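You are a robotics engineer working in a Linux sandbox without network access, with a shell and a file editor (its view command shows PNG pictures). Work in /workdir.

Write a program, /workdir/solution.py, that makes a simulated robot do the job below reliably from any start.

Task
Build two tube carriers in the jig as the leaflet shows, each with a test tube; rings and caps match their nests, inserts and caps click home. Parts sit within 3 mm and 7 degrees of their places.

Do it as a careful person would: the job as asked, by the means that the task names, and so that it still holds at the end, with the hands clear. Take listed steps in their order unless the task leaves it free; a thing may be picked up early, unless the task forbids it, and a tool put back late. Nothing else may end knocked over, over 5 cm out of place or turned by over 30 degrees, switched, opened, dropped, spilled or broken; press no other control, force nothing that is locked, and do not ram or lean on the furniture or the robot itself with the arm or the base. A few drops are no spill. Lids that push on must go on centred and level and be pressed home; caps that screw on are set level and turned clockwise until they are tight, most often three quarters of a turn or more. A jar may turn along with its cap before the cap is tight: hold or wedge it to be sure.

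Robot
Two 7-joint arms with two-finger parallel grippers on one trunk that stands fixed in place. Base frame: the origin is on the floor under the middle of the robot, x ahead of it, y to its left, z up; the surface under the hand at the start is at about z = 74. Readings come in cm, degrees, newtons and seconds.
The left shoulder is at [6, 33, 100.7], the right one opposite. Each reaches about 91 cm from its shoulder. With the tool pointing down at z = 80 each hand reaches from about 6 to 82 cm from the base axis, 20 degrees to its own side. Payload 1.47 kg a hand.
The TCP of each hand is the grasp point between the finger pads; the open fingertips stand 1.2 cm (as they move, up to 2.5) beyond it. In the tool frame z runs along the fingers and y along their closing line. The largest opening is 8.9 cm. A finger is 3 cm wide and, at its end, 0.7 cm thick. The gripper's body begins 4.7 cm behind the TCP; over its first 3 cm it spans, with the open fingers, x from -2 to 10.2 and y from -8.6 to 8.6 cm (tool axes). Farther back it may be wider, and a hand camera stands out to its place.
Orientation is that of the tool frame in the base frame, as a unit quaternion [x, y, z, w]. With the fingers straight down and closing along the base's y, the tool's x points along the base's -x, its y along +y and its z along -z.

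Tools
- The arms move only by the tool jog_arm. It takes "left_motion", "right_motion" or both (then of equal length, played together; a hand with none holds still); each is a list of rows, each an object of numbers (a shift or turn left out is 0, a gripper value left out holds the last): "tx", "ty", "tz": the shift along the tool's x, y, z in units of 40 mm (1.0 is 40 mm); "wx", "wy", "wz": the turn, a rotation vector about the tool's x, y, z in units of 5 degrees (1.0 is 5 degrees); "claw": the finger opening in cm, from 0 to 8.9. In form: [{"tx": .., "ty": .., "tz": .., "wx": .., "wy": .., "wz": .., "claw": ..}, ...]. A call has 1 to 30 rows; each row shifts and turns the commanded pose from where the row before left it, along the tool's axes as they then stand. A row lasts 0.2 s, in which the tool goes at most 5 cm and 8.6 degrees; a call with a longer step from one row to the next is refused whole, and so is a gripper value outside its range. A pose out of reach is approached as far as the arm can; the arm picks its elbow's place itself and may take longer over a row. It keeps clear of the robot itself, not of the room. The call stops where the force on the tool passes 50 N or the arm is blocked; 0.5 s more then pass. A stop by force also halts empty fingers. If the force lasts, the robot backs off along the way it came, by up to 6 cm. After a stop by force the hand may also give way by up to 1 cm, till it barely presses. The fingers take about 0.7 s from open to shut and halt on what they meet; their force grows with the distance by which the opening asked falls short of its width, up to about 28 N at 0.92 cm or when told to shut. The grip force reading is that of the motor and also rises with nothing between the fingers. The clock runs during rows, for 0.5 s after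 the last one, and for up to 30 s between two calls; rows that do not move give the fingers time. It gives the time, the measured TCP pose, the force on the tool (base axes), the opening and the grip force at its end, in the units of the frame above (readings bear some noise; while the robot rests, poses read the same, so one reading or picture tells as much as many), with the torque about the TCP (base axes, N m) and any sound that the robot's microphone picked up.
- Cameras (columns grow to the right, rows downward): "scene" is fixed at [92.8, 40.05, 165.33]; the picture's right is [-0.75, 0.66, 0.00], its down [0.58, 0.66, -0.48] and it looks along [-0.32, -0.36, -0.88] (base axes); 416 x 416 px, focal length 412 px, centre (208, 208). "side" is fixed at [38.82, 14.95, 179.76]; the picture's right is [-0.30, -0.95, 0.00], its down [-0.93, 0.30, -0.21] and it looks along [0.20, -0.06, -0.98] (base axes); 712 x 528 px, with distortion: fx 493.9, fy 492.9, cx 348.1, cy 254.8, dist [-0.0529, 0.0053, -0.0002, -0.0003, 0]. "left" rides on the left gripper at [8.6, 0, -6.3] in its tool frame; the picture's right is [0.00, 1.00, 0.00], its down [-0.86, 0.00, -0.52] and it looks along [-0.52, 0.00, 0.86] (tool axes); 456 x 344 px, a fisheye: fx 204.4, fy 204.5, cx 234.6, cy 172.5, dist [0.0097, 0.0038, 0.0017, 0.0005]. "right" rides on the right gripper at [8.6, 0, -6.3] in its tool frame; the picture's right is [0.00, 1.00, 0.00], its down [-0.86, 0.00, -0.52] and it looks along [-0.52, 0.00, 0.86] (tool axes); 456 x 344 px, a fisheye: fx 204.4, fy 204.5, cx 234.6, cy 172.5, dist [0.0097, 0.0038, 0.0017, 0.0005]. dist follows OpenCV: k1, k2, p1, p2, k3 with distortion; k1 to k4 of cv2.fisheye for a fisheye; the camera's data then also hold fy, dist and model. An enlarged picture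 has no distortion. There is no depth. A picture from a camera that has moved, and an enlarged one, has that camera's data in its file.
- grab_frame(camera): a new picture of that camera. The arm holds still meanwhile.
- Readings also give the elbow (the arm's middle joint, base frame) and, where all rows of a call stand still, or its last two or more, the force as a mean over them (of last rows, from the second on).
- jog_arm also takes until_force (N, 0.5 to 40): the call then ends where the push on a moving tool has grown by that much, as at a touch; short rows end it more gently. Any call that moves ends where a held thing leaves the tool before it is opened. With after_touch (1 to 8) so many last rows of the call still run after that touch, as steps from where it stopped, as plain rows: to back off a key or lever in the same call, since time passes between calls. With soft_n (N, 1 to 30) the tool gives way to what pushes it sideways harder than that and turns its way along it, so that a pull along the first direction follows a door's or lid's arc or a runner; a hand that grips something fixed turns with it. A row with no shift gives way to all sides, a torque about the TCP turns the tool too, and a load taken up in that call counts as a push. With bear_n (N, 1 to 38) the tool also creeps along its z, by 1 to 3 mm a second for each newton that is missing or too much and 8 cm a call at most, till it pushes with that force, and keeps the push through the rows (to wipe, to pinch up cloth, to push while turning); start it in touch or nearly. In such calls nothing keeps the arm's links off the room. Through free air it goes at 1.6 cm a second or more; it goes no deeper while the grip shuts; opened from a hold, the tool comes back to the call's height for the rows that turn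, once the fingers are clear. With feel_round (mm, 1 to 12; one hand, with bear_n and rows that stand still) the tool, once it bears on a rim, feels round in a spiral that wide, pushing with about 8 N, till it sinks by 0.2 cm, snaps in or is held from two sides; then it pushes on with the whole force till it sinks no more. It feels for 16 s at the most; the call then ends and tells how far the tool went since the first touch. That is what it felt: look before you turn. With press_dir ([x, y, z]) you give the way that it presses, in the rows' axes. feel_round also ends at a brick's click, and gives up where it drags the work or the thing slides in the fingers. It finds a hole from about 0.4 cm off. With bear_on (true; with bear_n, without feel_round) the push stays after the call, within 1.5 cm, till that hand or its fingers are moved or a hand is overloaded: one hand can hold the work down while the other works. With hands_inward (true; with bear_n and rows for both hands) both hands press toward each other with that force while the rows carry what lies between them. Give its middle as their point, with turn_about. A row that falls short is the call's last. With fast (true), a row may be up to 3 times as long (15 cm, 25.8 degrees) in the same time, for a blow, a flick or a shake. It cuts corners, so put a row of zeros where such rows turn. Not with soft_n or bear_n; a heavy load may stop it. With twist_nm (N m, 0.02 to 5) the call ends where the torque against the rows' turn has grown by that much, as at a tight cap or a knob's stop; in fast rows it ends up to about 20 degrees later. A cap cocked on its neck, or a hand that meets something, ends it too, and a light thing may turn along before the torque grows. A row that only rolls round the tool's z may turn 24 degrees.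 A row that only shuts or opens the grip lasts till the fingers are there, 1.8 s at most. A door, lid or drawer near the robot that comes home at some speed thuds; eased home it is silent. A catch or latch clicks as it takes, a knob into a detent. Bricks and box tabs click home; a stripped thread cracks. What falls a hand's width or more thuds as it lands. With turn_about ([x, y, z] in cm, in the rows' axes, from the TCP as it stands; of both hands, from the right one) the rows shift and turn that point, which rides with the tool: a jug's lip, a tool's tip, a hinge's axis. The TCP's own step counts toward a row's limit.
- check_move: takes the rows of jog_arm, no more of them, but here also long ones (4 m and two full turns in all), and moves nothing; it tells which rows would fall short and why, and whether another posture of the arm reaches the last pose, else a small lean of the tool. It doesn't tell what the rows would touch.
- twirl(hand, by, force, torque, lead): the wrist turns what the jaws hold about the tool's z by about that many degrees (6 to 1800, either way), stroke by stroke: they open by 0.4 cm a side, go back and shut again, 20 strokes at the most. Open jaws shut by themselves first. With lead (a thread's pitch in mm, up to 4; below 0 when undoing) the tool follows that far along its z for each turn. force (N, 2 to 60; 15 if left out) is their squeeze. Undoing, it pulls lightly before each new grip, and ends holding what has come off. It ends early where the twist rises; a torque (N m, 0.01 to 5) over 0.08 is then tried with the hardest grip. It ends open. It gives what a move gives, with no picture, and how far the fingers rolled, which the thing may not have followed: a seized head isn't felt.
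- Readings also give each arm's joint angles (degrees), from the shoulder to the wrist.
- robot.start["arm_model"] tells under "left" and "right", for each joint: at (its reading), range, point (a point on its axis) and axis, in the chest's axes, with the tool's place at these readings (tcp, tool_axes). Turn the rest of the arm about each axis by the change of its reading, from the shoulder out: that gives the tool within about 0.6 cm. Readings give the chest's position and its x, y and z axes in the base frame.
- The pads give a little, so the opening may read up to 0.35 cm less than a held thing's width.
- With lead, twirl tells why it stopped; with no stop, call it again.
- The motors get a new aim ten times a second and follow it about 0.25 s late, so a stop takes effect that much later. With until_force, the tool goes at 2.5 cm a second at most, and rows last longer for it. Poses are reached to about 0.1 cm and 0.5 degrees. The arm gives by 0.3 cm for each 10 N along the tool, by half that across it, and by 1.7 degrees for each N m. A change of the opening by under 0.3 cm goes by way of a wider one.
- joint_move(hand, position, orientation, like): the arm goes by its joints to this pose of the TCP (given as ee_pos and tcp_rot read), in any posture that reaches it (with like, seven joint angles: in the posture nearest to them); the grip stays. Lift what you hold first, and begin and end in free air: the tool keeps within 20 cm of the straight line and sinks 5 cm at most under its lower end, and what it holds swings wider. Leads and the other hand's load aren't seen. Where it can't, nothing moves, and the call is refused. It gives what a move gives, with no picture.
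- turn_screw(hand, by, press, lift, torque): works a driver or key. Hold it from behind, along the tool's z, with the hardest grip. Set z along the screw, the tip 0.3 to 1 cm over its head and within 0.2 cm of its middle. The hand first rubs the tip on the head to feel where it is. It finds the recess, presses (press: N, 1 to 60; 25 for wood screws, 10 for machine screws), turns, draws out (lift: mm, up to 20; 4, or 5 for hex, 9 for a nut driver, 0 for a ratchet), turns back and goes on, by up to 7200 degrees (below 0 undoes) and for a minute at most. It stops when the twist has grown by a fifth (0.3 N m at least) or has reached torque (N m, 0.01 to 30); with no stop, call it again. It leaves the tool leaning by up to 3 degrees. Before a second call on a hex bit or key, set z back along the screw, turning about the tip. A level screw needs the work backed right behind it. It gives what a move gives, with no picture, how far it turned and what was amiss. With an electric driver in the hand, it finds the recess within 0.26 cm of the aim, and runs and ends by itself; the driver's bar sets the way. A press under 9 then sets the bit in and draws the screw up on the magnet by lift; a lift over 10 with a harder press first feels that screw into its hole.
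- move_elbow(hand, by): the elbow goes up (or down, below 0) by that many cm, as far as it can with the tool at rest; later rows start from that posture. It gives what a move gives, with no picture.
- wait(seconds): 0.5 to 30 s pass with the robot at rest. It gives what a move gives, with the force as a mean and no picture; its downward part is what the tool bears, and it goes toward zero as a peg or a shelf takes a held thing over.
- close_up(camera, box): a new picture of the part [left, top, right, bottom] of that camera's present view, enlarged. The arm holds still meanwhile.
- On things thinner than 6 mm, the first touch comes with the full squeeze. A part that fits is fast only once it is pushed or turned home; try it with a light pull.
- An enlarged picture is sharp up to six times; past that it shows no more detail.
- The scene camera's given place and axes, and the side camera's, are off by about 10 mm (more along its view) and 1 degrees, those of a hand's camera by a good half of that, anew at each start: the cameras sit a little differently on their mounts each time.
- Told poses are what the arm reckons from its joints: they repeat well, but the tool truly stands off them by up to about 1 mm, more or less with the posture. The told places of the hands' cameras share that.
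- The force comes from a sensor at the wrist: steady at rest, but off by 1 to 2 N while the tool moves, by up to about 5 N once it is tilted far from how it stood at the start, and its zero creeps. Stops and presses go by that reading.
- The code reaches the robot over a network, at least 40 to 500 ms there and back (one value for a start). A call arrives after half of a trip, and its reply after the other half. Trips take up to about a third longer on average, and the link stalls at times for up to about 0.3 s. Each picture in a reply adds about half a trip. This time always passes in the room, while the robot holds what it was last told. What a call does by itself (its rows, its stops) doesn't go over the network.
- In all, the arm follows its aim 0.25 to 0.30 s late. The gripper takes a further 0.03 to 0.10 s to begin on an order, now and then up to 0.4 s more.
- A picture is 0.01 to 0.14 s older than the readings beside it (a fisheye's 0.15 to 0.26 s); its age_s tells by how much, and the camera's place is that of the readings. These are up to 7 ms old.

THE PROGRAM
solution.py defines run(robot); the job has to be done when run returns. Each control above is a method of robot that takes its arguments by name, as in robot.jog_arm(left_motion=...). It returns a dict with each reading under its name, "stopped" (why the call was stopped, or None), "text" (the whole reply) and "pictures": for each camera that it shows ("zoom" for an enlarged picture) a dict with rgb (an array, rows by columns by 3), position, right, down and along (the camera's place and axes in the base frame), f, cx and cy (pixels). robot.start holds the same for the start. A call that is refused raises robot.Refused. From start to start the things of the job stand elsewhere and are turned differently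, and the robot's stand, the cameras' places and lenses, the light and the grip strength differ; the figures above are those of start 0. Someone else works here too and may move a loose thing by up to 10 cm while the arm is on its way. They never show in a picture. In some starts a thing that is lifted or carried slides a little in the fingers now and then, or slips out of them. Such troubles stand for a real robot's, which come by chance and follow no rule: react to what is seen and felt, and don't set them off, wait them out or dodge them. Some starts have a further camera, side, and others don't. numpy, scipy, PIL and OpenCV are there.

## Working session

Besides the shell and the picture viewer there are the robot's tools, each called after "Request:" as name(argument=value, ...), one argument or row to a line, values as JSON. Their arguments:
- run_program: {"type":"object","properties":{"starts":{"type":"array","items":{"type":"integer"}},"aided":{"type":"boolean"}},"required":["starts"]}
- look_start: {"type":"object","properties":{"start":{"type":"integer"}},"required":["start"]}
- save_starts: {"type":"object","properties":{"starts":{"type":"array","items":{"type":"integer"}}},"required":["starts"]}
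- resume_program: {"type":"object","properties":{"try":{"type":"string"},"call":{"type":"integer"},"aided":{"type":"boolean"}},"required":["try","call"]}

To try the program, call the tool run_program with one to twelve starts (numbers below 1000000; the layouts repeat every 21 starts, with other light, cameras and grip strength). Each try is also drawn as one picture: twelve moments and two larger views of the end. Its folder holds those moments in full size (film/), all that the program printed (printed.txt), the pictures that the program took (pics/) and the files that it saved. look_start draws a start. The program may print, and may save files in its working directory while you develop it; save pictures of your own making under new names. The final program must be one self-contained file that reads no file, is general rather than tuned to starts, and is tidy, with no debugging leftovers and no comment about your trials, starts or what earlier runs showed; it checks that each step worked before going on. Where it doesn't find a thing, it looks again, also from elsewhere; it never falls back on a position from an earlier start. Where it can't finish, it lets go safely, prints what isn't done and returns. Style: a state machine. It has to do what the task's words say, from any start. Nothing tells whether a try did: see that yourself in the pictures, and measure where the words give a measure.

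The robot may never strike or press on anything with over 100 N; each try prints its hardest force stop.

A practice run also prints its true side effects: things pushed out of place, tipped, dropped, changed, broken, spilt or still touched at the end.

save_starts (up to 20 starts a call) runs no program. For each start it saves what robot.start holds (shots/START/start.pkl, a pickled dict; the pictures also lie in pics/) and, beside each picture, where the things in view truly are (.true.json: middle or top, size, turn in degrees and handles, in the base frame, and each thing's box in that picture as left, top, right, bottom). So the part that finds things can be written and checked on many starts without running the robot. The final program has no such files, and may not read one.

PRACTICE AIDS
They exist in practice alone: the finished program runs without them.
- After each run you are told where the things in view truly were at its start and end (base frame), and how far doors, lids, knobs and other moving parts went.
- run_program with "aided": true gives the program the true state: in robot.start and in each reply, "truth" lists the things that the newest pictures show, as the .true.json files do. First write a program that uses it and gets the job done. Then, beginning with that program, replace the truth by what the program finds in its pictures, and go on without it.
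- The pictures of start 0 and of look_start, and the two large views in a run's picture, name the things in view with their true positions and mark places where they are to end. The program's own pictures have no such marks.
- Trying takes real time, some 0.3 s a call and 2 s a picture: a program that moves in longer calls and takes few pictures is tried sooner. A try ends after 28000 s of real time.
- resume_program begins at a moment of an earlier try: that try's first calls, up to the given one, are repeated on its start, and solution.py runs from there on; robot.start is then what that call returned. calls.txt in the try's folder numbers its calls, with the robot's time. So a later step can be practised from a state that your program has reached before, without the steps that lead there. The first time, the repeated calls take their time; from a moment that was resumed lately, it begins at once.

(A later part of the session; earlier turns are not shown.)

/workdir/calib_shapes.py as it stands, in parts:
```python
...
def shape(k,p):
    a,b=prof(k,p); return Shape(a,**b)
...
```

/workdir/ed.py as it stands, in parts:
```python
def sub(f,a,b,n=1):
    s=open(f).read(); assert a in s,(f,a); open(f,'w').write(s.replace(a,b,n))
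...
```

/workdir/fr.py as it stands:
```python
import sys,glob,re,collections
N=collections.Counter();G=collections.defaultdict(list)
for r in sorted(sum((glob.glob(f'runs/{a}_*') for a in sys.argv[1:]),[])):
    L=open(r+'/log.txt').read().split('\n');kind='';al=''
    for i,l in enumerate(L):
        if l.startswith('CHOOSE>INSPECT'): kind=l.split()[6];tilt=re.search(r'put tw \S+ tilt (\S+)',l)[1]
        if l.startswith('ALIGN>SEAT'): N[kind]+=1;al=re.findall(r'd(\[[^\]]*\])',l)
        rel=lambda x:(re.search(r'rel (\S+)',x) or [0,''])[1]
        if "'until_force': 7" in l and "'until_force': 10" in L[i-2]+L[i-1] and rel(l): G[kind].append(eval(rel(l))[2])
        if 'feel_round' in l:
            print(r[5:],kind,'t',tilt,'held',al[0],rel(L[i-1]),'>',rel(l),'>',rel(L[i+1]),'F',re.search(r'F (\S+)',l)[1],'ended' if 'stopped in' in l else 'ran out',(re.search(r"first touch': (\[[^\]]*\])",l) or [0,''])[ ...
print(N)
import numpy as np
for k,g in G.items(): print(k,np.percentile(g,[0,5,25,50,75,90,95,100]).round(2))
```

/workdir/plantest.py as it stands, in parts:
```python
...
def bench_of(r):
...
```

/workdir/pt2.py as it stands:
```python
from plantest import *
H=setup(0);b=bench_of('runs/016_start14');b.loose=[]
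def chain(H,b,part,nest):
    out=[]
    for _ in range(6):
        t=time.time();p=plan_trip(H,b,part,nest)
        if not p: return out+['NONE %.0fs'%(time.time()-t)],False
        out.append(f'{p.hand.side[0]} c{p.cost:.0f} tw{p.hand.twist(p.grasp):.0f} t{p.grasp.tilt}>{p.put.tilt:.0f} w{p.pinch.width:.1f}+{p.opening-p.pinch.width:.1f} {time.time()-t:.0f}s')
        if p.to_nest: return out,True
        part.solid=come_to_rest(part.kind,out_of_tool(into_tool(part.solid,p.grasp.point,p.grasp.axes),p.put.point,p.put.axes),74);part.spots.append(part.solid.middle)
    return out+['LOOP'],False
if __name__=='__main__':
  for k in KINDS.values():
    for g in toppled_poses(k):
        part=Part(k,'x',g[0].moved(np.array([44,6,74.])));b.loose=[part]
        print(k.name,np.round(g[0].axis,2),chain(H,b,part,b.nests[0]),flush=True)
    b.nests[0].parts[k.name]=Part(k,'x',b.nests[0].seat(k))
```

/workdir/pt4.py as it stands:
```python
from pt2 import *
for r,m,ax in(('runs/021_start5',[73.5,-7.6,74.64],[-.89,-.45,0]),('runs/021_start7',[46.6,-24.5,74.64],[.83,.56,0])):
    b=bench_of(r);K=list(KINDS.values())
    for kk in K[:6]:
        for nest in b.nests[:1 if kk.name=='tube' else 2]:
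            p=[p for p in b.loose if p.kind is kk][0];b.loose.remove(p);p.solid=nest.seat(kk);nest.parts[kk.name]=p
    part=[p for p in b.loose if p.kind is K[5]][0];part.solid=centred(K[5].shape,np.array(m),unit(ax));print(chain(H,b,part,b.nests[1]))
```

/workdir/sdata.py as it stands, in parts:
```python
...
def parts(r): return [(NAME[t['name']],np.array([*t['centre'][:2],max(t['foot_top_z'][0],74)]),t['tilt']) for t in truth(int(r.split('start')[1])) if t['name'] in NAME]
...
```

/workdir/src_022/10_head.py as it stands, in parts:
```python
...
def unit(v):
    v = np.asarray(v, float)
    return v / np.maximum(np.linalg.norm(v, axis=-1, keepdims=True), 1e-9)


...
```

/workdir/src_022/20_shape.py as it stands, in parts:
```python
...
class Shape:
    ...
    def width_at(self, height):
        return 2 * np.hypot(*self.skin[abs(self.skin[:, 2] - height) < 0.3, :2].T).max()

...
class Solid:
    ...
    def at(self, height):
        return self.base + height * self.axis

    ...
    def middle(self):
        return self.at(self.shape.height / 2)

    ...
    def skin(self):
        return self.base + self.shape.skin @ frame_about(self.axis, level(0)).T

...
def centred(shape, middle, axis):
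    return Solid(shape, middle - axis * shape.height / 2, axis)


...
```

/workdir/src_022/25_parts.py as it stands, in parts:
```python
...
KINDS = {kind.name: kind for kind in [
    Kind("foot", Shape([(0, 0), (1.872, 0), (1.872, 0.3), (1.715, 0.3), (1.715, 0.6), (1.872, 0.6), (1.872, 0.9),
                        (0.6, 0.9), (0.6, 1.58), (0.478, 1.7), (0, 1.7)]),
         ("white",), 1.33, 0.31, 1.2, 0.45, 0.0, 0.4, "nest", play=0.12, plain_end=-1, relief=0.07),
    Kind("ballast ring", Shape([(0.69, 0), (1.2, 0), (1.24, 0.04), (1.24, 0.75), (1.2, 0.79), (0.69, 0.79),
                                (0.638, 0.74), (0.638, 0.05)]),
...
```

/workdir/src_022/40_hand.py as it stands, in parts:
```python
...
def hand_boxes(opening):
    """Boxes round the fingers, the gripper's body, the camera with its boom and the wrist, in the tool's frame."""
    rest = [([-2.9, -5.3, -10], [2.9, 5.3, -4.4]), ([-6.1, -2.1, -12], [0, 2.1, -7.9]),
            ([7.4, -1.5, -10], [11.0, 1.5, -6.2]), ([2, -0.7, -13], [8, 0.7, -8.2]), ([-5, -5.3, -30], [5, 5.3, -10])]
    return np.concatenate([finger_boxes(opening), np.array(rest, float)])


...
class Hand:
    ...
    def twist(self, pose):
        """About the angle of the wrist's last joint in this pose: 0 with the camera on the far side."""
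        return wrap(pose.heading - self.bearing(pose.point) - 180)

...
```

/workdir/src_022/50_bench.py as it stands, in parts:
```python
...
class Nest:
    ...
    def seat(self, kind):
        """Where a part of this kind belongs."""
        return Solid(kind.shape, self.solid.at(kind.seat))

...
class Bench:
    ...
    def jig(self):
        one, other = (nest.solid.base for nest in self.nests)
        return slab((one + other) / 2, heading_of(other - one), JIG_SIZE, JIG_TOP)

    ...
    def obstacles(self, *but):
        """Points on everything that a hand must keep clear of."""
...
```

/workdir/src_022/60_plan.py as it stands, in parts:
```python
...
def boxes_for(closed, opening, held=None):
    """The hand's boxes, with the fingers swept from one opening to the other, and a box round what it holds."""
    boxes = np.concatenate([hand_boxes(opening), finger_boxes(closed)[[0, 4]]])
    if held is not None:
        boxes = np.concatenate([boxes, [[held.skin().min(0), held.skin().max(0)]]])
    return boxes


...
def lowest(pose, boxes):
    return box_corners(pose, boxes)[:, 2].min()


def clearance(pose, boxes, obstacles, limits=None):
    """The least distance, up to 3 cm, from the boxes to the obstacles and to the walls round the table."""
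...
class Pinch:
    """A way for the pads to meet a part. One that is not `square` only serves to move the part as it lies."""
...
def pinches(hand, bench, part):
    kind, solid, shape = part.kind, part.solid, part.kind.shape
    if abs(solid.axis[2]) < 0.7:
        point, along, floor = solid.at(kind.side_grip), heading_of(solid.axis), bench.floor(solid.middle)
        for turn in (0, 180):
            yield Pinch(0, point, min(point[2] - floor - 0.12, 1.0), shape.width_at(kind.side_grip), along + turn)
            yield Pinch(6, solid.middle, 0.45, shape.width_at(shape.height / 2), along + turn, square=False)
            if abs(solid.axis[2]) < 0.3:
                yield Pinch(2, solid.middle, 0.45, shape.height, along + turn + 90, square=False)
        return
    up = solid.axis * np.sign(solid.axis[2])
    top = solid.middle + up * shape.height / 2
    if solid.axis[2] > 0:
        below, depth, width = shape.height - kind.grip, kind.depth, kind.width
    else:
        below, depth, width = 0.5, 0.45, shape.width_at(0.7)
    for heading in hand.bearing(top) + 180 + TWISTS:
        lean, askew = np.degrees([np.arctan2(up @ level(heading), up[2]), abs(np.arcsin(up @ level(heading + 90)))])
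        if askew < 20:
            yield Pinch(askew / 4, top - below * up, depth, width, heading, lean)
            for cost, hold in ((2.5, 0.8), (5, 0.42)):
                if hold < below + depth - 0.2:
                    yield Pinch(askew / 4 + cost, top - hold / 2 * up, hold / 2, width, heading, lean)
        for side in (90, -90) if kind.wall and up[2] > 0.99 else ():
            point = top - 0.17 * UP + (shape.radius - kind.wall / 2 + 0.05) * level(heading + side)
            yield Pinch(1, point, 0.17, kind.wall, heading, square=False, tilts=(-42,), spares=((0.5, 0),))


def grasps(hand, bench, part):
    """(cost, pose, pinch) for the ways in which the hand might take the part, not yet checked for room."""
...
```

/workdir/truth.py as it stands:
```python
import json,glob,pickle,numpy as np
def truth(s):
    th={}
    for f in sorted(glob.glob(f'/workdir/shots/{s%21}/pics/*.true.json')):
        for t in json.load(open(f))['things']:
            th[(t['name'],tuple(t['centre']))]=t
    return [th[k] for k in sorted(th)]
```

```bash
cd /workdir && cat plantest.py | head -60; cat > pt5.py <<'EOF'
from pt2 import *
r,m,ax='runs/021_start5',[73.5,-7.6,74.64],[-.89,-.45,0]
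b=bench_of(r);K=list(KINDS.values())
for kk in K[:6]:
    for nest in b.nests[:1 if kk.name=='tube' else 2]:
        p=[p for p in b.loose if p.kind is kk][0];b.loose.remove(p);p.solid=nest.seat(kk);nest.parts[kk.name]=p
part=[p for p in b.loose if p.kind is K[5]][0];part.solid=centred(K[5].shape,np.array(m),unit(ax))
print([ (str(p),p.solid.middle.round(1)) for p in b.loose],b.jig.origin,[t.origin for t in b.trays],b.limits)
obst=b.obstacles(part)
rows=[]
for h in H:
    for cost,pose,pinch in grasps(h,b,part):
        g=clearance(pose,boxes_for(pinch.width,pinch.width+.55),obst,b.limits)
        rows.append((h.side,round(cost,1),round(h.twist(pose)),pose.tilt,round(pinch.width,1),pinch.square,round(g,2),round(lowest(pose,hand_boxes(pinch.width))-74,2)))
for r in sorted(rows,key=lambda r:-r[6])[:25]: print(r)
print(len(rows))
import matplotlib; matplotlib.use('Agg'); import matplotlib.pyplot as plt
plt.figure(figsize=(7,7));plt.scatter(obst[:,0],obst[:,1],c=obst[:,2],s=2,vmax=82);s=part.solid.skin();plt.scatter(s[:,0],s[:,1],c='r',s=2);plt.axis('equal');plt.xlim(58,88);plt.ylim(-22,8);plt.savefig('v/a.png',dpi=80)
EOF
python3 pt5.py
```

```text
from sdata import *
import sys
class Rb:
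    def __init__(s,st): s.start=st
def setup(n):
    st=pickle.load(open(f'shots/{n}/start.pkl','rb'));link=Link(Rb(st));H=[Hand(link,'left'),Hand(link,'right')]
    for h in H: h.route.__func__
    return H
def bench_of(r):
    fn=r+'/bench.pkl'
    if not os.path.exists(fn):
        V,b=cams(r);pickle.dump(([(n.colour,n.solid.base) for n in b.nests],[h.base for h in b.holders],[(t.origin,t.axes,t.low,t.high) for t in b.trays+[b.leaflet]],b.limits),open(fn,'wb'))
    N,Ho,Bl,lim=pickle.load(open(fn,'rb'));b=Bench();b.nests=[Nest(c,Solid(NEST,p)) for c,p in N];b.holders=[Solid(HOLDER,p) for p in Ho]
    b.trays=[Block(*x) for x in Bl[:-1]];b.leaflet=Block(*Bl[-1]);b.limits=lim
    for n,p,t in parts(r):
        s=Solid(KINDS[n].shape,p)
        if t>10: s=toppled_poses(KINDS[n])[-1][0];s=s.moved(np.array([*p[:2],74])-s.middle*[1,1,0])
        b.loose.append(Part(KINDS[n],'x',s))
    return b
def chain(H,b,part,nest):
    out=[]
    for _ in range(5):
        t=time.time();p=plan_trip(H,b,part,nest)
        if not p: return out+['NONE %.0fs'%(time.time()-t)],False
        out.append(f'{p.hand.side[0]} c{p.cost:.0f} tw{p.hand.twist(p.grasp):.0f} t{p.grasp.tilt}>{p.put.tilt:.0f} w{p.pinch.width:.1f}+{p.opening-p.pinch.width:.1f} {time.time()-t:.0f}s')
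        if p.to_nest: return out,True
        s=out_of_tool(into_tool(part.solid,p.grasp.point,p.grasp.axes),p.put.point,p.put.axes)
        lean=angle_between(s.axis,UP)
        if part.kind.symmetric and lean>90: lean=180-lean
        if lean<part.kind.tipping+3: s=centred(s.shape,s.middle,UP).resting_on(74)
        part.solid=s
    return out+['LOOP'],False
RS=[r for r in sorted(glob.glob('runs/015_*')+glob.glob('runs/016_*'))]
if __name__=='__main__':
    H=setup(0)
    for r in RS[int(sys.argv[1])::2]:
        b=bench_of(r);t0=time.time()
        for k in KINDS.values():
            for nest in b.nests:
                part=[p for p in b.loose if p.kind is k][0];at=np.round(part.solid.middle,1);o,ok=chain(H,b,part,nest)
                if not ok or len(o)>1 or float(o[0].split()[1][1:])>5.5: print(r[-7:],k.name,at,o,flush=True)
                b.loose.remove(part);part.solid=nest.seat(k);nest.parts[k.name]=part
        print(r[-7:],'time',round(time.time()-t0))
[('x tube', array([73.5, -7.6, 74.6])), ('x cap', array([ 53. , -28. ,  74.8])), ('x cap', array([53.2, 10.5, 74.8]))] [67.78  2.03 74.  ] [array([ 67.8, -20.4,  74. ]), array([71., 23., 74.])] (array([ 28.6, -64. ]), array([100.2,  64. ]))
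('left', np.float64(4.7), 60, -32, np.float64(1.3), True, np.float64(0.0), np.float64(0.12))
('left', np.float64(3.8), 60, -32, np.float64(1.3), True, np.float64(0.0), np.float64(0.12))
('left', np.float64(6.0), 60, -32, np.float64(1.3), True, np.float64(0.0), np.float64(0.12))
('left', np.float64(4.5), 60, -42, np.float64(1.3), True, np.float64(0.0), np.float64(0.12))
('left', np.float64(4.8), 60, -42, np.float64(1.3), True, np.float64(0.0), np.float64(0.12))
('left', np.float64(4.7), 60, -42, np.float64(1.3), True, np.float64(0.0), np.float64(0.12))
('left', np.float64(5.5), 60, -52, np.float64(1.3), True, np.float64(0.0), np.float64(0.12))
('left', np.float64(5.8), 61, -52, np.float64(1.3), True, np.float64(0.0), np.float64(0.12))
('left', np.float64(5.7), 60, -52, np.float64(1.3), True, np.float64(0.0), np.float64(0.12))
('left', np.float64(6.3), 60, -60, np.float64(1.3), True, np.float64(0.0), np.float64(0.12))
('left', np.float64(6.6), 61, -60, np.float64(1.3), True, np.float64(0.0), np.float64(0.12))
('left', np.float64(6.5), 60, -60, np.float64(1.3), True, np.float64(0.0), np.float64(0.12))
('left', np.float64(11.7), 58, -42, np.float64(1.3), False, np.float64(0.0), np.float64(0.19))
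('left', np.float64(10.9), 59, -42, np.float64(1.3), False, np.float64(0.0), np.float64(0.19))
('left', np.float64(13.1), 58, -42, np.float64(1.3), False, np.float64(0.0), np.float64(0.19))
('left', np.float64(11.5), 58, -52, np.float64(1.3), False, np.float64(0.0), np.float64(0.19))
('left', np.float64(11.7), 59, -52, np.float64(1.3), False, np.float64(0.0), np.float64(0.19))
('left', np.float64(11.7), 58, -52, np.float64(1.3), False, np.float64(0.0), np.float64(0.19))
('left', np.float64(12.3), 59, -60, np.float64(1.3), False, np.float64(0.0), np.float64(0.19))
('left', np.float64(12.5), 59, -60, np.float64(1.3), False, np.float64(0.0), np.float64(0.19))
('left', np.float64(12.5), 58, -60, np.float64(1.3), False, np.float64(0.0), np.float64(0.19))
('left', np.float64(5.6), -120, 32, np.float64(1.3), True, np.float64(0.0), np.float64(0.12))
('left', np.float64(6.9), -120, 32, np.float64(1.3), True, np.float64(0.0), np.float64(0.12))
('left', np.float64(4.7), -120, 32, np.float64(1.3), True, np.float64(0.0), np.float64(0.12))
('left', np.float64(4.5), -32, -24, np.float64(7.5), False, np.float64(0.0), np.float64(0.19))
123Traceback (most recent call last):
  File "/workdir/pt5.py", line 17, in <module>
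    import matplotlib; matplotlib.use('Agg'); import matplotlib.pyplot as plt
    ^^^^^^^^^^^^^^^^^
ModuleNotFoundError: No module named 'matplotlib'
```

```bash
cd /workdir && cat ed.py pt3.py; cat mk.sh; cat sdata.py | head -20
```

```text
def sub(f,a,b,n=1):
    s=open(f).read(); assert a in s,(f,a); open(f,'w').write(s.replace(a,b,n))
def cut(f,a,b,new=''):
    s=open(f).read(); i=s.index(a); j=s.index(b,i) if b else len(s); open(f,'w').write(s[:i]+new+s[j:])
HEAD,SH,P,V,H,BE,S,L,B=['src/'+x+'.py' for x in '10_head 20_shape 25_parts 30_view 40_hand 50_bench 55_search 60_plan 70_builder'.split()];T='tail.py'
from pt2 import *
from scipy.spatial import cKDTree
rng=np.random.default_rng(int(sys.argv[1]));t0=time.time();n=0;lens=Counter()
while time.time()-t0<float(sys.argv[2]):
    r=RS[rng.integers(len(RS))];b=bench_of(r);K=list(KINDS.values());i=int(rng.choice(eval(sys.argv[3])));k=K[i]
    for kk in K[:i]:
        for nest in b.nests:
            p=[p for p in b.loose if p.kind is kk][0];b.loose.remove(p);p.solid=nest.seat(kk);nest.parts[kk.name]=p
    part=[p for p in b.loose if p.kind is k][0];G=[[Solid(k.shape,np.zeros(3))]]+toppled_poses(k)
    if k.name=='tube': G=G[2:]
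    g=G[rng.integers(len(G))];s=g[0].turned(Rotation.from_rotvec(rng.uniform(0,7)*UP),g[0].middle)
    c=b.jig.origin;pos=np.array([*(c[:2]+rng.normal(0,[7,7] if rng.random()<.6 else [13,22])),0]);pos[2]=b.floor(pos)
    if not(32<pos[0]<80 and abs(pos[1])<50): continue
    s=s.moved(pos);O=b.obstacles(part);O=O[O[:,2]>pos[2]+.05]
    if cKDTree(O[:,:2]).query(s.skin()[:,:2])[0].min()<.1 or any(overlap(k.shape,s.middle,o) for o in b.solids(part)): continue
    part.solid=s;o,ok=chain(H,b,part,b.nests[rng.integers(2)]);n+=1;lens[len(o) if ok else 0]+=1
    if not ok: print(r[-7:],k.name,np.round(s.middle,1),np.round(s.axis,2),'jig',np.round((s.middle-c)@b.jig.axes,1),o[:3],flush=True)
print(n,lens)
#!/bin/bash
cd /workdir; cat src/*.py tail.py > solution.py; python3 -m pyflakes solution.py 2>/dev/null | head; python3 -c "import ast;ast.parse(open('solution.py').read())"
from dev import *
from truth import truth
NAME={'ballast ring':'ballast ring','carrier body':'body','carrier foot':'foot','carrier insert':'insert','empty test tube':'tube','marker ring':'marker ring','test tube cap':'cap'}
def load(f,cam=None,**k):
    p=json.load(open(f[:-4]+'.json'));p['rgb']=cv2.imread(f)[:,:,::-1];return View(p,cam or Camera(),**k)
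RUNS=sorted(glob.glob('runs/007_*')+glob.glob('runs/008_*'))
def tiles(r):
    C=[Camera(),Camera()]
    V=[load(f,C[i%2]) for i,f in enumerate(sorted(glob.glob(r+'/pics/*zoom.png'))[:8])]
    for k in(0,1): C[k].table_colour=np.median(np.concatenate([v.rgb.reshape(-1,3) for v in V[k::2]]),0)
    return V
def parts(r): return [(NAME[t['name']],np.array([*t['centre'][:2],max(t['foot_top_z'][0],74)]),t['tilt']) for t in truth(int(r.split('start')[1])) if t['name'] in NAME]
RUNS2=sorted(glob.glob('runs/009_*'))
def calibrated(r):
    V=tiles(r);C,N=pickle.load(open(r+'/cal.pkl','rb'))
    for i,v in enumerate(V): v.camera.mount=C[i%2][0];v.correct(v.camera.mount)
    b=Bench();b.nests=[Nest(c,Solid(NEST,p)) for c,p in N];b.chart(V);return V,b
import re
def cams(r):
    l=[x for x in open(r+'/log.txt') if x.startswith('CALIBRATE>SEARCH')][0];a=[np.array(eval(x)) for x in re.findall(r'\[[^\]]*\]',l)]
```

```bash
cd /workdir && python3 - <<'EOF'
from ed import *
sub(L,"""            yield Pinch(6, solid.middle, 0.45, shape.width_at(shape.height / 2), along + turn, square=False)
""","""            for cost, height in zip((6, 7, 7), shape.height * np.array([0.5, 0.2, 0.8])):
                yield Pinch(cost, solid.at(height), 0.45, shape.width_at(height), along + turn, square=False)
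""")
EOF
./mk.sh; python3 pt4.py; (python3 pt3.py 1 240 '[5]' > /tmp/a.txt &  python3 pt3.py 2 240 '[0,1,2,3,4,6]' > /tmp/b.txt; wait); cut -c1-170 /tmp/a.txt /tmp/b.txt
```

```text
(['r c30 tw6 t-16>-16 w1.3+0.8 2s', 'l c5 tw-129 t32>-58 w1.3+1.5 0s'], True)
(['r c23 tw-68 t0>0 w7.5+1.4 1s', 'r c5 tw137 t32>-58 w1.3+1.5 0s'], True)
start17 tube [71.8  4.2 74.6] [ 0.07 -1.    0.  ] jig [-3.4  5.2  0.6] ['NONE 5s']
_start2 tube [ 66.3 -12.3  74.6] [0.98 0.22 0.  ] jig [-10.    0.3   0.6] ['NONE 4s']
206 Counter({1: 118, 2: 86, 0: 2})
79 Counter({1: 36, 2: 32, 3: 11})
```

Request:
run_program(
  starts=[5,7,9,11,2,4,6,8],
  aided=true,
)

```text
start 5: the program ran to its end; ended at 812 s after 275 calls; force stops 0; side effects: none; picture: runs/023_start5/film.png
truly, at the start (base frame, cm): carrier jig middle [67.5, 2.0, 75.0], turned -90.0 degrees; carrier foot middle [76.4, 22.3, 75.3], turned 43.0 degrees; ballast ring middle [44.3, 15.6, 74.4], turned -94.0 degrees; carrier body middle [70.5, 42.7, 75.8], turned 61.0 degrees; marker ring middle [47.7, 6.0, 74.5], turned -107.0 degrees; empty test tube middle [50.3, -13.4, 77.8], turned -176.0 degrees; carrier foot middle [51.9, 38.3, 74.9], turned -120.0 degrees; ballast ring middle [54.3, 26.2, 74.4], turned 149.0 degrees; carrier body middle [48.0, -1.4, 75.8], turned 63.0 degrees; marker ring middle [64.5, -13.7, 74.9], turned -90.0 degrees; empty test tube middle [68.4, -18.4, 78.2], turned 45.0 degrees; carrier insert middle [78.4, 7.8, 75.8], turned 115.0 degrees; test tube cap middle [53.0, -28.0, 74.8], turned 46.0 degrees; carrier insert middle [75.5, -0.1, 75.8], turned -62.0 degrees; test tube cap middle [53.2, 10.5, 74.8], turned -113.0 degrees; ring and tube tray middle [67.5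, -20.5, 75.4], turned -90.0 degrees
truly, at the end (base frame, cm): carrier jig middle [67.5, 2.0, 75.0], turned -90.0 degrees; carrier foot middle [67.8, -2.0, 76.5], turned -8.0 degrees; ballast ring middle [67.8, -2.0, 77.0], turned -122.0 degrees; carrier body middle [67.8, 6.0, 78.4], turned 29.0 degrees; marker ring middle [67.8, 6.0, 77.1], turned -87.0 degrees; empty test tube middle [67.9, 6.0, 81.5], turned 169.0 degrees; carrier foot middle [67.7, 6.0, 76.5], turned -150.0 degrees; ballast ring middle [67.8, 6.0, 77.0], turned 134.0 degrees; carrier body middle [67.8, -2.0, 78.4], turned 52.0 degrees; marker ring middle [67.8, -2.0, 77.1], turned -163.0 degrees; empty test tube middle [67.8, -1.9, 81.5], turned 58.0 degrees; carrier insert middle [67.8, -2.0, 79.2], turned 104.0 degrees; test tube cap middle [67.9, 6.0, 85.0], turned 67.0 degrees; carrier insert middle [67.7, 6.0, 79.2], turned -55.0 degrees; test tube cap middle [67.8, -1.9, 85.0], turned -131.0 degrees; ring and tube tray middle [67.5, -20.5, 75.4], turned -90.0 degrees
Both carriers are built.

start 7: the program ran to its end; ended at 827 s after 337 calls; force stops 0; side effects: none; picture: runs/023_start7/film.png
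truly, at the start (base frame, cm): carrier jig middle [57.5, -13.0, 75.0], turned -90.0 degrees; carrier foot middle [54.6, 12.7, 75.3], turned -91.0 degrees; ballast ring middle [65.7, -8.5, 74.4], turned 149.0 degrees; carrier body middle [59.3, 4.1, 76.2], turned -136.0 degrees; marker ring middle [42.0, -19.0, 74.5], turned 133.0 degrees; empty test tube middle [38.7, -33.4, 77.8], turned 4.0 degrees; carrier foot middle [41.8, 16.4, 74.9], turned -66.0 degrees; ballast ring middle [38.9, 8.9, 74.4], turned 136.0 degrees; carrier body middle [76.6, 16.0, 75.8], turned 51.0 degrees; marker ring middle [50.6, -30.0, 74.9], turned 150.0 degrees; empty test tube middle [57.4, -31.6, 78.2], turned -60.0 degrees; carrier insert middle [65.8, -43.9, 76.2], turned -170.0 degrees; test tube cap middle [65.3, -15.2, 74.8], turned 178.0 degrees; carrier insert middle [77.5, -39.1, 75.8], turned -148.0 degrees; test tube cap middle [48.8, -51.4, 74.8], turned -82.0 degrees; carrier parts tray middle [57.5, 9.5, 74.5], turned -90.0 degrees
truly, at the end (base frame, cm): carrier jig middle [57.5, -13.0, 75.0], turned -90.0 degrees; carrier foot middle [57.7, -9.0, 76.5], turned -109.0 degrees; ballast ring middle [57.8, -17.0, 77.0], turned 154.0 degrees; carrier body middle [57.7, -9.1, 78.4], turned -157.0 degrees; marker ring middle [57.7, -9.1, 77.1], turned 149.0 degrees; empty test tube middle [57.7, -8.9, 81.5], turned 28.0 degrees; carrier foot middle [57.8, -17.0, 76.5], turned -103.0 degrees; ballast ring middle [57.7, -9.1, 77.0], turned 110.0 degrees; carrier body middle [57.8, -17.0, 78.4], turned 21.0 degrees; marker ring middle [57.8, -17.0, 77.1], turned 172.0 degrees; empty test tube middle [57.8, -17.0, 81.5], turned -171.0 degrees; carrier insert middle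 [57.7, -9.0, 79.2], turned -124.0 degrees; test tube cap middle [57.7, -8.9, 85.0], turned -165.0 degrees; carrier insert middle [57.8, -17.0, 79.2], turned -10.0 degrees; test tube cap middle [57.8, -17.0, 85.0], turned -8.0 degrees; ring and tube tray middle [57.5, -35.5, 75.4], turned -90.0 degrees
Both carriers are built.

start 9: the program ran to its end; ended at 951 s after 385 calls; force stops 0; side effects: none; picture: runs/023_start9/film.png
truly, at the start (base frame, cm): carrier jig middle [57.5, -13.0, 75.0], turned -90.0 degrees; carrier foot middle [44.7, 2.6, 74.9], turned -143.0 degrees; ballast ring middle [38.9, -11.9, 74.4], turned -22.0 degrees; carrier body middle [64.1, 31.5, 75.8], turned -20.0 degrees; marker ring middle [40.1, -31.5, 74.5], turned -132.0 degrees; empty test tube middle [66.7, -52.5, 77.8], turned -71.0 degrees; carrier foot middle [57.1, 34.9, 74.9], turned -31.0 degrees; ballast ring middle [65.2, -15.1, 74.4], turned -32.0 degrees; carrier body middle [39.2, -5.9, 75.8], turned -105.0 degrees; marker ring middle [61.7, -49.8, 74.5], turned -93.0 degrees; empty test tube middle [46.1, -21.6, 77.8], turned 6.0 degrees; carrier insert middle [38.0, -23.0, 75.8], turned 171.0 degrees; test tube cap middle [38.4, -41.1, 74.8], turned -67.0 degrees; carrier insert middle [46.6, -28.9, 75.8], turned -34.0 degrees; test tube cap middle [54.6, -26.8, 75.2], turned -93.0 degrees; ring and tube tray middle [57.5, -35.5, 75.4], turned -90.0 degrees
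truly, at the end (base frame, cm): carrier jig middle [57.5, -13.0, 75.0], turned -90.0 degrees; carrier foot middle [57.7, -17.0, 76.5], turned -125.0 degrees; ballast ring middle [57.8, -9.0, 77.0], turned 11.0 degrees; carrier body middle [57.7, -17.0, 78.4], turned 124.0 degrees; marker ring middle [57.8, -9.0, 77.1], turned -110.0 degrees; empty test tube middle [57.8, -9.0, 81.5], turned -30.0 degrees; carrier foot middle [57.7, -9.0, 76.5], turned -73.0 degrees; ballast ring middle [57.7, -17.0, 77.0], turned -8.0 degrees; carrier body middle [57.8, -9.0, 78.4], turned -95.0 degrees; marker ring middle [57.7, -16.9, 77.1], turned 10.0 degrees; empty test tube middle [57.6, -16.9, 81.5], turned -161.0 degrees; carrier insert middle [57.7, -9.0, 79.2], turned 177.0 degrees; test tube cap middle [57.8, -9.0, 85.0], turned -29.0 degrees; carrier insert middle [57.7, -17.0, 79.2], turned -51.0 degrees; test tube cap middle [57.7, -16.9, 85.0], turned 133.0 degrees; ring and tube tray middle [57.5, -35.5, 75.4], turned -90.0 degrees
Both carriers are built.

start 11: the program ran to its end; ended at 1294 s after 408 calls; force stops 0; side effects: none; picture: runs/023_start11/film.png
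truly, at the start (base frame, cm): carrier jig middle [67.5, 2.0, 75.0], turned -90.0 degrees; carrier foot middle [72.4, 45.1, 74.9], turned -81.0 degrees; ballast ring middle [76.7, -3.0, 74.4], turned -164.0 degrees; carrier body middle [52.7, 15.6, 75.8], turned 17.0 degrees; marker ring middle [47.4, -13.2, 74.5], turned -95.0 degrees; empty test tube middle [50.5, 1.6, 77.8], turned -92.0 degrees; carrier foot middle [69.5, 18.7, 75.3], turned 32.0 degrees; ballast ring middle [59.9, 22.5, 74.8], turned -11.0 degrees; carrier body middle [84.5, 35.3, 75.8], turned -125.0 degrees; marker ring middle [60.3, -18.8, 74.9], turned 162.0 degrees; empty test tube middle [90.1, -30.2, 77.8], turned 151.0 degrees; carrier insert middle [70.4, -13.0, 76.2], turned 26.0 degrees; test tube cap middle [63.5, -34.6, 74.8], turned 40.0 degrees; carrier insert middle [46.7, -20.0, 75.8], turned -92.0 degrees; test tube cap middle [62.0, -8.6, 74.8], turned 153.0 degrees; ring and tube tray middle [67.5, -20.5, 75.4], turned -90.0 degrees
truly, at the end (base frame, cm): carrier jig middle [67.5, 2.0, 75.0], turned -90.0 degrees; carrier foot middle [67.7, 6.1, 76.5], turned -114.0 degrees; ballast ring middle [67.7, 6.1, 77.0], turned -153.0 degrees; carrier body middle [67.8, -1.9, 78.4], turned -48.0 degrees; marker ring middle [67.7, 6.1, 77.1], turned -41.0 degrees; empty test tube middle [67.8, -2.0, 81.5], turned -97.0 degrees; carrier foot middle [67.8, -1.9, 76.5], turned 5.0 degrees; ballast ring middle [67.8, -1.9, 77.0], turned 16.0 degrees; carrier body middle [67.7, 6.1, 78.4], turned -151.0 degrees; marker ring middle [67.8, -1.9, 77.1], turned -166.0 degrees; empty test tube middle [67.8, 6.1, 81.5], turned -176.0 degrees; carrier insert middle [67.8, -1.9, 79.2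], turned 34.0 degrees; test tube cap middle [67.8, 6.1, 85.0], turned 42.0 degrees; carrier insert middle [67.7, 6.1, 79.2], turned 32.0 degrees; test tube cap middle [67.8, -2.0, 85.0], turned 25.0 degrees; carrier parts tray middle [67.5, 24.5, 74.5], turned -90.0 degrees
Both carriers are built.

start 2: the program ran to its end; ended at 500 s after 230 calls; force stops 0; side effects: none; picture: runs/023_start2/film.png
truly, at the start (base frame, cm): carrier jig middle [61.7, -3.4, 75.0], turned 120.0 degrees; carrier foot middle [58.4, 41.0, 74.9], turned 49.0 degrees; ballast ring middle [61.3, 16.5, 74.8], turned 78.0 degrees; carrier body middle [33.3, 15.4, 75.8], turned -125.0 degrees; marker ring middle [53.0, -23.2, 74.9], turned -1.0 degrees; empty test tube middle [47.4, -15.6, 77.8], turned -154.0 degrees; carrier foot middle [56.2, 27.6, 75.3], turned 3.0 degrees; ballast ring middle [51.6, 12.4, 74.8], turned 121.0 degrees; carrier body middle [39.9, 33.0, 75.8], turned -110.0 degrees; marker ring middle [42.1, 7.1, 74.5], turned -158.0 degrees; empty test tube middle [70.8, -38.8, 77.8], turned 37.0 degrees; carrier insert middle [52.7, -17.6, 76.2], turned -64.0 degrees; test tube cap middle [43.8, -34.5, 74.8], turned 168.0 degrees; carrier insert middle [64.7, -28.8, 76.2], turned 153.0 degrees; test tube cap middle [73.3, -34.6, 74.8], turned 38.0 degrees; ring and tube tray middle [57.5, -25.5, 75.4], turned -90.0 degrees
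truly, at the end (base frame, cm): carrier jig middle [61.5, -3.3, 75.0], turned 121.0 degrees; carrier foot middle [63.4, -6.8, 76.5], turned 6.0 degrees; ballast ring middle [63.5, -6.8, 77.0], turned 60.0 degrees; carrier body middle [63.4, -6.8, 78.4], turned -125.0 degrees; marker ring middle [63.5, -6.8, 77.1], turned -31.0 degrees; empty test tube middle [59.4, 0.1, 81.5], turned -144.0 degrees; carrier foot middle [59.3, 0.1, 76.5], turned 56.0 degrees; ballast ring middle [59.3, 0.1, 77.0], turned 108.0 degrees; carrier body middle [59.3, 0.1, 78.4], turned -142.0 degrees; marker ring middle [59.3, 0.1, 77.1], turned -154.0 degrees; empty test tube middle [63.5, -6.8, 81.5], turned 61.0 degrees; carrier insert middle [63.4, -6.8, 79.2], turned -58.0 degrees; test tube cap middle [63.5, -6.8, 85.0], turned -166.0 degrees; carrier insert middle [59.3, 0.1, 79.2], turned 151.0 degrees; test tube cap middle [59.4, 0.1, 85.0], turned 70.0 degrees; ring and tube tray middle [57.5, -25.5, 75.4], turned -90.0 degrees
Both carriers are built.

start 4: the program ran to its end; ended at 857 s after 336 calls; force stops 0; side effects: none; picture: runs/023_start4/film.png
truly, at the start (base frame, cm): carrier jig middle [57.5, -3.0, 75.0], turned -90.0 degrees; carrier foot middle [37.8, 5.9, 74.9], turned -4.0 degrees; ballast ring middle [54.0, 12.5, 74.8], turned -127.0 degrees; carrier body middle [60.4, 13.5, 76.2], turned 24.0 degrees; marker ring middle [56.7, -43.6, 74.5], turned -17.0 degrees; empty test tube middle [48.9, -30.1, 78.2], turned 10.0 degrees; carrier foot middle [52.4, 19.9, 75.3], turned -164.0 degrees; ballast ring middle [38.5, -2.9, 74.4], turned 177.0 degrees; carrier body middle [49.8, 36.6, 75.8], turned 173.0 degrees; marker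 ring middle [65.5, -2.8, 74.5], turned -90.0 degrees; empty test tube middle [66.1, -7.2, 77.8], turned 170.0 degrees; carrier insert middle [50.6, -37.0, 75.8], turned 143.0 degrees; test tube cap middle [65.1, -37.4, 74.8], turned -41.0 degrees; carrier insert middle [52.7, -30.2, 76.2], turned -134.0 degrees; test tube cap middle [81.9, -30.2, 74.8], turned 172.0 degrees; ring and tube tray middle [57.5, -25.5, 75.4], turned -90.0 degrees
truly, at the end (base frame, cm): carrier jig middle [57.5, -3.0, 75.0], turned -90.0 degrees; carrier foot middle [57.7, 1.1, 76.5], turned 5.0 degrees; ballast ring middle [57.7, -6.9, 77.0], turned -174.0 degrees; carrier body middle [57.6, -7.0, 78.4], turned -16.0 degrees; marker ring middle [57.7, 1.1, 77.1], turned 27.0 degrees; empty test tube middle [57.7, 1.1, 81.5], turned 39.0 degrees; carrier foot middle [57.7, -6.9, 76.5], turned 174.0 degrees; ballast ring middle [57.7, 1.1, 77.0], turned -165.0 degrees; carrier body middle [57.7, 1.1, 78.4], turned 135.0 degrees; marker ring middle [57.6, -6.9, 77.1], turned -111.0 degrees; empty test tube middle [57.7, -6.9, 81.5], turned 155.0 degrees; carrier insert middle [57.7, 1.1, 79.2], turned -158.0 degrees; test tube cap middle [57.7, 1.1, 85.0], turned 110.0 degrees; carrier insert middle [57.7, -6.9, 79.2], turned -73.0 degrees; test tube cap middle [57.7, -6.9, 85.0], turned 96.0 degrees; ring and tube tray middle [57.5, -25.5, 75.4], turned -90.0 degrees
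Both carriers are built.

start 6: the program ran to its end; ended at 755 s after 309 calls; force stops 0; side effects: none; picture: runs/023_start6/film.png
truly, at the start (base frame, cm): carrier jig middle [59.4, -2.5, 75.0], turned -101.0 degrees; carrier foot middle [50.7, 20.1, 75.3], turned -105.0 degrees; ballast ring middle [68.2, -3.4, 74.4], turned 12.0 degrees; carrier body middle [44.9, 49.1, 75.8], turned -1.0 degrees; marker ring middle [48.7, 1.6, 74.5], turned 105.0 degrees; empty test tube middle [62.8, -20.6, 78.2], turned -83.0 degrees; carrier foot middle [52.5, 33.7, 74.9], turned -37.0 degrees; ballast ring middle [52.5, 26.4, 74.8], turned 135.0 degrees; carrier body middle [76.4, 31.1, 75.8], turned -167.0 degrees; marker ring middle [36.5, -23.0, 74.5], turned 147.0 degrees; empty test tube middle [71.7, -32.8, 77.8], turned -3.0 degrees; carrier insert middle [59.8, -31.0, 76.2], turned -61.0 degrees; test tube cap middle [50.3, -10.9, 74.8], turned -29.0 degrees; carrier insert middle [52.3, -17.9, 76.2], turned 60.0 degrees; test tube cap middle [49.2, -33.6, 75.2], turned -164.0 degrees; ring and tube tray middle [57.5, -25.5, 75.4], turned -90.0 degrees
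truly, at the end (base frame, cm): carrier jig middle [59.4, -2.5, 75.0], turned -101.0 degrees; carrier foot middle [60.4, 1.3, 76.5], turned -109.0 degrees; ballast ring middle [58.9, -6.5, 77.0], turned 85.0 degrees; carrier body middle [58.9, -6.5, 78.4], turned -61.0 degrees; marker ring middle [60.4, 1.3, 77.1], turned 114.0 degrees; empty test tube middle [58.7, -6.5, 81.5], turned 41.0 degrees; carrier foot middle [58.9, -6.5, 76.5], turned -74.0 degrees; ballast ring middle [60.4, 1.3, 77.0], turned -165.0 degrees; carrier body middle [60.4, 1.3, 78.4], turned 166.0 degrees; marker ring middle [58.9, -6.5, 77.1], turned 175.0 degrees; empty test tube middle [60.5, 1.3, 81.5], turned -2.0 degrees; carrier insert middle [58.9, -6.5, 79.2], turned 3.0 degrees; test tube cap middle [60.5, 1.3, 85.0], turned -41.0 degrees; carrier insert middle [60.4, 1.3, 79.2], turned 74.0 degrees; test tube cap middle [58.7, -6.5, 85.0], turned -137.0 degrees; ring and tube tray middle [57.5, -25.5, 75.4], turned -90.0 degrees
Both carriers are built.

start 8: the program ran to its end; ended at 1190 s after 445 calls; force stops 0; side effects: none; picture: runs/023_start8/film.png
truly, at the start (base frame, cm): carrier jig middle [64.5, -0.6, 75.0], turned 40.0 degrees; carrier foot middle [63.4, 21.0, 75.3], turned -65.0 degrees; ballast ring middle [48.5, 32.0, 74.4], turned -168.0 degrees; carrier body middle [88.9, 27.4, 75.8], turned 61.0 degrees; marker ring middle [81.4, -37.0, 74.5], turned 105.0 degrees; empty test tube middle [46.1, -2.5, 77.8], turned -166.0 degrees; carrier foot middle [46.8, 7.0, 74.9], turned 91.0 degrees; ballast ring middle [52.0, 42.3, 74.4], turned -155.0 degrees; carrier body middle [83.5, 39.5, 75.8], turned -12.0 degrees; marker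 ring middle [74.9, -33.3, 74.5], turned -124.0 degrees; empty test tube middle [48.3, -23.9, 77.8], turned -87.0 degrees; carrier insert middle [47.9, -37.1, 75.8], turned -50.0 degrees; test tube cap middle [59.7, -26.0, 75.2], turned 31.0 degrees; carrier insert middle [69.3, -11.7, 75.8], turned -107.0 degrees; test tube cap middle [44.0, -25.5, 74.8], turned 122.0 degrees; carrier parts tray middle [62.5, 19.5, 74.5], turned -90.0 degrees
truly, at the end (base frame, cm): carrier jig middle [64.5, -0.6, 75.0], turned 40.0 degrees; carrier foot middle [61.4, -3.0, 76.5], turned -86.0 degrees; ballast ring middle [61.3, -3.0, 77.0], turned 141.0 degrees; carrier body middle [67.4, 2.1, 78.4], turned 39.0 degrees; marker ring middle [61.3, -3.0, 77.1], turned 147.0 degrees; empty test tube middle [61.5, -3.0, 81.5], turned -157.0 degrees; carrier foot middle [67.5, 2.1, 76.5], turned 96.0 degrees; ballast ring middle [67.5, 2.1, 77.0], turned 165.0 degrees; carrier body middle [61.3, -3.0, 78.4], turned -47.0 degrees; marker ring middle [67.5, 2.1, 77.1], turned -94.0 degrees; empty test tube middle [67.5, 2.1, 81.5], turned 126.0 degrees; carrier insert middle [67.5, 2.1, 79.2], turned -169.0 degrees; test tube cap middle [61.5, -3.0, 85.0], turned 53.0 degrees; carrier insert middle [61.4, -3.0, 79.2], turned -97.0 degrees; test tube cap middle [70.1, 0.0, 76.4], turned -74.0 degrees; ring and tube tray middle [62.5, -25.5, 75.4], turned -90.0 degrees
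Stopped, since no hand can take the blue cap. Not done: cap in the blue nest.
```

```bash
cd /workdir && python3 lg.py runs/023_start8 | cut -c1-190 | tail -40; python3 fr.py 023 2>&1 | tail -20
```

```text
INSPECT>LOOK_ROUND t727 cpu11 j3 38 o053 q0.00 v0.0 d[0.0,0.0,0.0] a0.0 
LOOK_ROUND>SEARCH t744  
SEARCH>CHOOSE t744 missing {} holders 2 
CHOOSE>INSPECT t799 white tube blue left w1.3 cost 0.0 at [48.2,-23.9,74.0] tw 0 tilt 0 op 1.5 put tw -0 tilt -0 
  IDENT o060 tube at [48.2,-23.9,77.7] -> q0.25 [52.0,-24.9,76.7] [-0.75,0.33,-0.57] TRUE [51.0,-26.7,74.6] tilt 90 yaw -162.0
INSPECT>LOOK_ROUND t802 o061 q0.00 v0.0 d[0.0,0.0,0.0] a0.0 
LOOK_ROUND>SEARCH t821  
  IDENT o062 tube at [50.9,-26.8,74.6] -> q0.89 [51.1,-26.9,74.7] [0.3,-0.95,0.02] TRUE [51.0,-26.7,74.6] tilt 90 yaw -162.0
  SECOND o063 q0.97 [51.0,-26.8,74.6] [0.29,-0.96,-0.0] TRUE [51.0,-26.7,74.6] tilt 90 yaw -162.0
SEARCH>CHOOSE t866 cpu39 j3 -54 missing {} holders 2 
CHOOSE>INSPECT t866 white tube blue right w7.5 cost 28.7 at [49.9,-23.3,74.7] ax [0.3,-1.0,-0.0] tw 9 tilt 24 op 1.4 put tw -81 tilt 24 nest False 
INSPECT>GRASP t872 o064 q0.75 v1.0 d[-0.09,0.14,0.03] a1.5 
CARRY>SET_DOWN t882  
     {'until_force': 3} err [-6.8,13.76,0.1] F [-0.3,0.3,0.3] w 7.52 TOUCH11 
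SET_DOWN>CHOOSE t887  
CHOOSE>INSPECT t887 white tube blue left w1.3 cost 3.9 at [47.0,-11.8,74.6] ax [-0.8,-0.6,0.0] tw -90 tilt 32 op 1.5 put tw -10 tilt -58 
INSPECT>GRASP t898 o065 q0.93 v1.0 d[-0.14,0.25,-0.07] a1.6 
ALIGN>SEAT t911 o066 q0.76 v0.7 d[-0.09,0.08,0.04] a0.1 | q0.81 v0.7 d[0.11,-0.09,0.02] a0.1 
  STRESS ('tube', 3) seat
CHECK>LOOK_ROUND t919 o067 q0.00 v0.0 d[0.0,0.0,0.0] a0.0 
LOOK_ROUND>SEARCH t934  
  IDENT o068 tube at [76.8,-11.8,74.6] -> q0.94 [76.8,-11.8,74.7] [-0.28,0.96,-0.01] TRUE [76.7,-11.8,74.6] tilt 90 yaw -163.0
  SECOND o069 q0.79 [76.7,-11.8,74.6] [-0.27,0.96,-0.0] TRUE [76.7,-11.8,74.6] tilt 90 yaw -163.0
SEARCH>CHOOSE t988 cpu70 j3 -49 missing {} holders 2 
CHOOSE>INSPECT t994 white tube blue left w1.3 cost 25.6 at [77.7,-15.4,74.6] ax [-0.3,1.0,-0.0] tw -43 tilt -42 op 1.5 put tw 32 tilt -42 nest False 
INSPECT>GRASP t1006 o071 q0.85 v1.0 d[0.06,-0.1,0.19] a3.2 
CARRY>SET_DOWN t1017  
     {'until_force': 3} err [-32.81,1.78,-0.03] F [0.2,0.2,0.2] w 1.16 TOUCH12 
SET_DOWN>CHOOSE t1022  
CHOOSE>INSPECT t1065 blue cap blue left w1.7 cost 0.0 at [44.0,-25.4,74.0] tw 0 tilt 0 op 1.5 put tw -0 tilt 0 
INSPECT>GRASP t1081 o075 q0.99 v1.0 d[-0.02,0.12,-0.02] a0.0 
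ALIGN>SEAT t1090 o076 q0.92 v0.8 d[0.01,0.08,-0.01] a0.4 | q0.79 v0.7 d[0.09,-0.0,0.0] a0.3 
  STRESS ('cap', 2) seat
     {} rel [-0.02,0.16,2.28] F [-0.1,0.0,-0.8] w 2.36  {'heard': 'thud'}
CHECK>LOOK_ROUND t1099 o077 q0.00 v0.0 d[0.0,0.0,0.0] a0.0 
LOOK_ROUND>SEARCH t1104  
  IDENT o078 cap at [70.2,0.0,76.5] -> q0.67 [70.2,0.0,76.5] [-0.97,-0.26,-0.0] TRUE [70.1,0.0,76.4] tilt 90 yaw -74.0
  SECOND o079 q0.91 [70.2,-0.0,76.5] [-0.96,-0.27,-0.0] TRUE [70.1,0.0,76.4] tilt 90 yaw -74.0
SEARCH>CHOOSE t1129 cpu19 j3 44 missing {} holders 2 
feel 0 postures 8 | FINISH>DONE t1190 cpu0 j3 -57  no hand can take the blue cap
023_start2 foot t -0 held [0.05,0.06,0.03] [0.1,0.04,0.2] > [0.4,0.16,-0.06] > [0.4,0.16,-0.06] F [0.5,-0.0,0.8] ended [-0.36, 0.07, -0.24]
023_start6 foot t -0 held [-0.04,-0.1,0.15] [-0.04,-0.05,0.38] > [-0.03,-0.07,0.08] > [-0.03,-0.06,0.07] F [1.6,-0.3,1.4] ended [0.01, 0.06, -0.27]
023_start7 foot t -0 held [-0.05,0.1,0.16] [0.02,0.0,0.22] > [0.06,0.03,0.03] > [0.05,0.03,0.03] F [0.3,-0.4,0.4] ended [-0.13, -0.11, -0.18]
023_start9 cap t -58 held [-0.04,0.08,-0.02] [0.05,0.27,0.96] > [0.07,0.06,0.93] > [0.05,-0.0,0.93] F [-0.9,0.3,8.3] ran out [0.06, 0.16, -0.03]
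023_start9 cap t -58 held [0.02,0.03,0.05] [0.17,0.31,1.03] > [0.06,0.57,0.94] > [-0.01,0.53,0.98] F [-0.6,0.1,8.6] ran out [0.2, -0.11, -0.04]
Counter({'cap': 20, 'ballast': 18, 'body': 17, 'tube': 17, 'foot': 16, 'marker': 16, 'insert': 16})
foot [-0.05 -0.05  0.02  0.04  0.06  0.3   0.34  0.38]
ballast [-0.1  -0.02  0.01  0.03  0.05  0.06  0.07  0.09]
body [0.06 0.07 0.09 0.1  0.11 0.14 0.14 0.15]
marker [-0.08 -0.02  0.04  0.05  0.06  0.08  0.08  0.08]
insert [0.06 0.07 0.08 0.1  0.11 0.12 0.12 0.13]
tube [-0.04 -0.02  0.01  0.02  0.16  0.2   0.22  0.23]
cap [-0.06 -0.02  0.    0.05  0.07  0.45  0.97  1.03]
```

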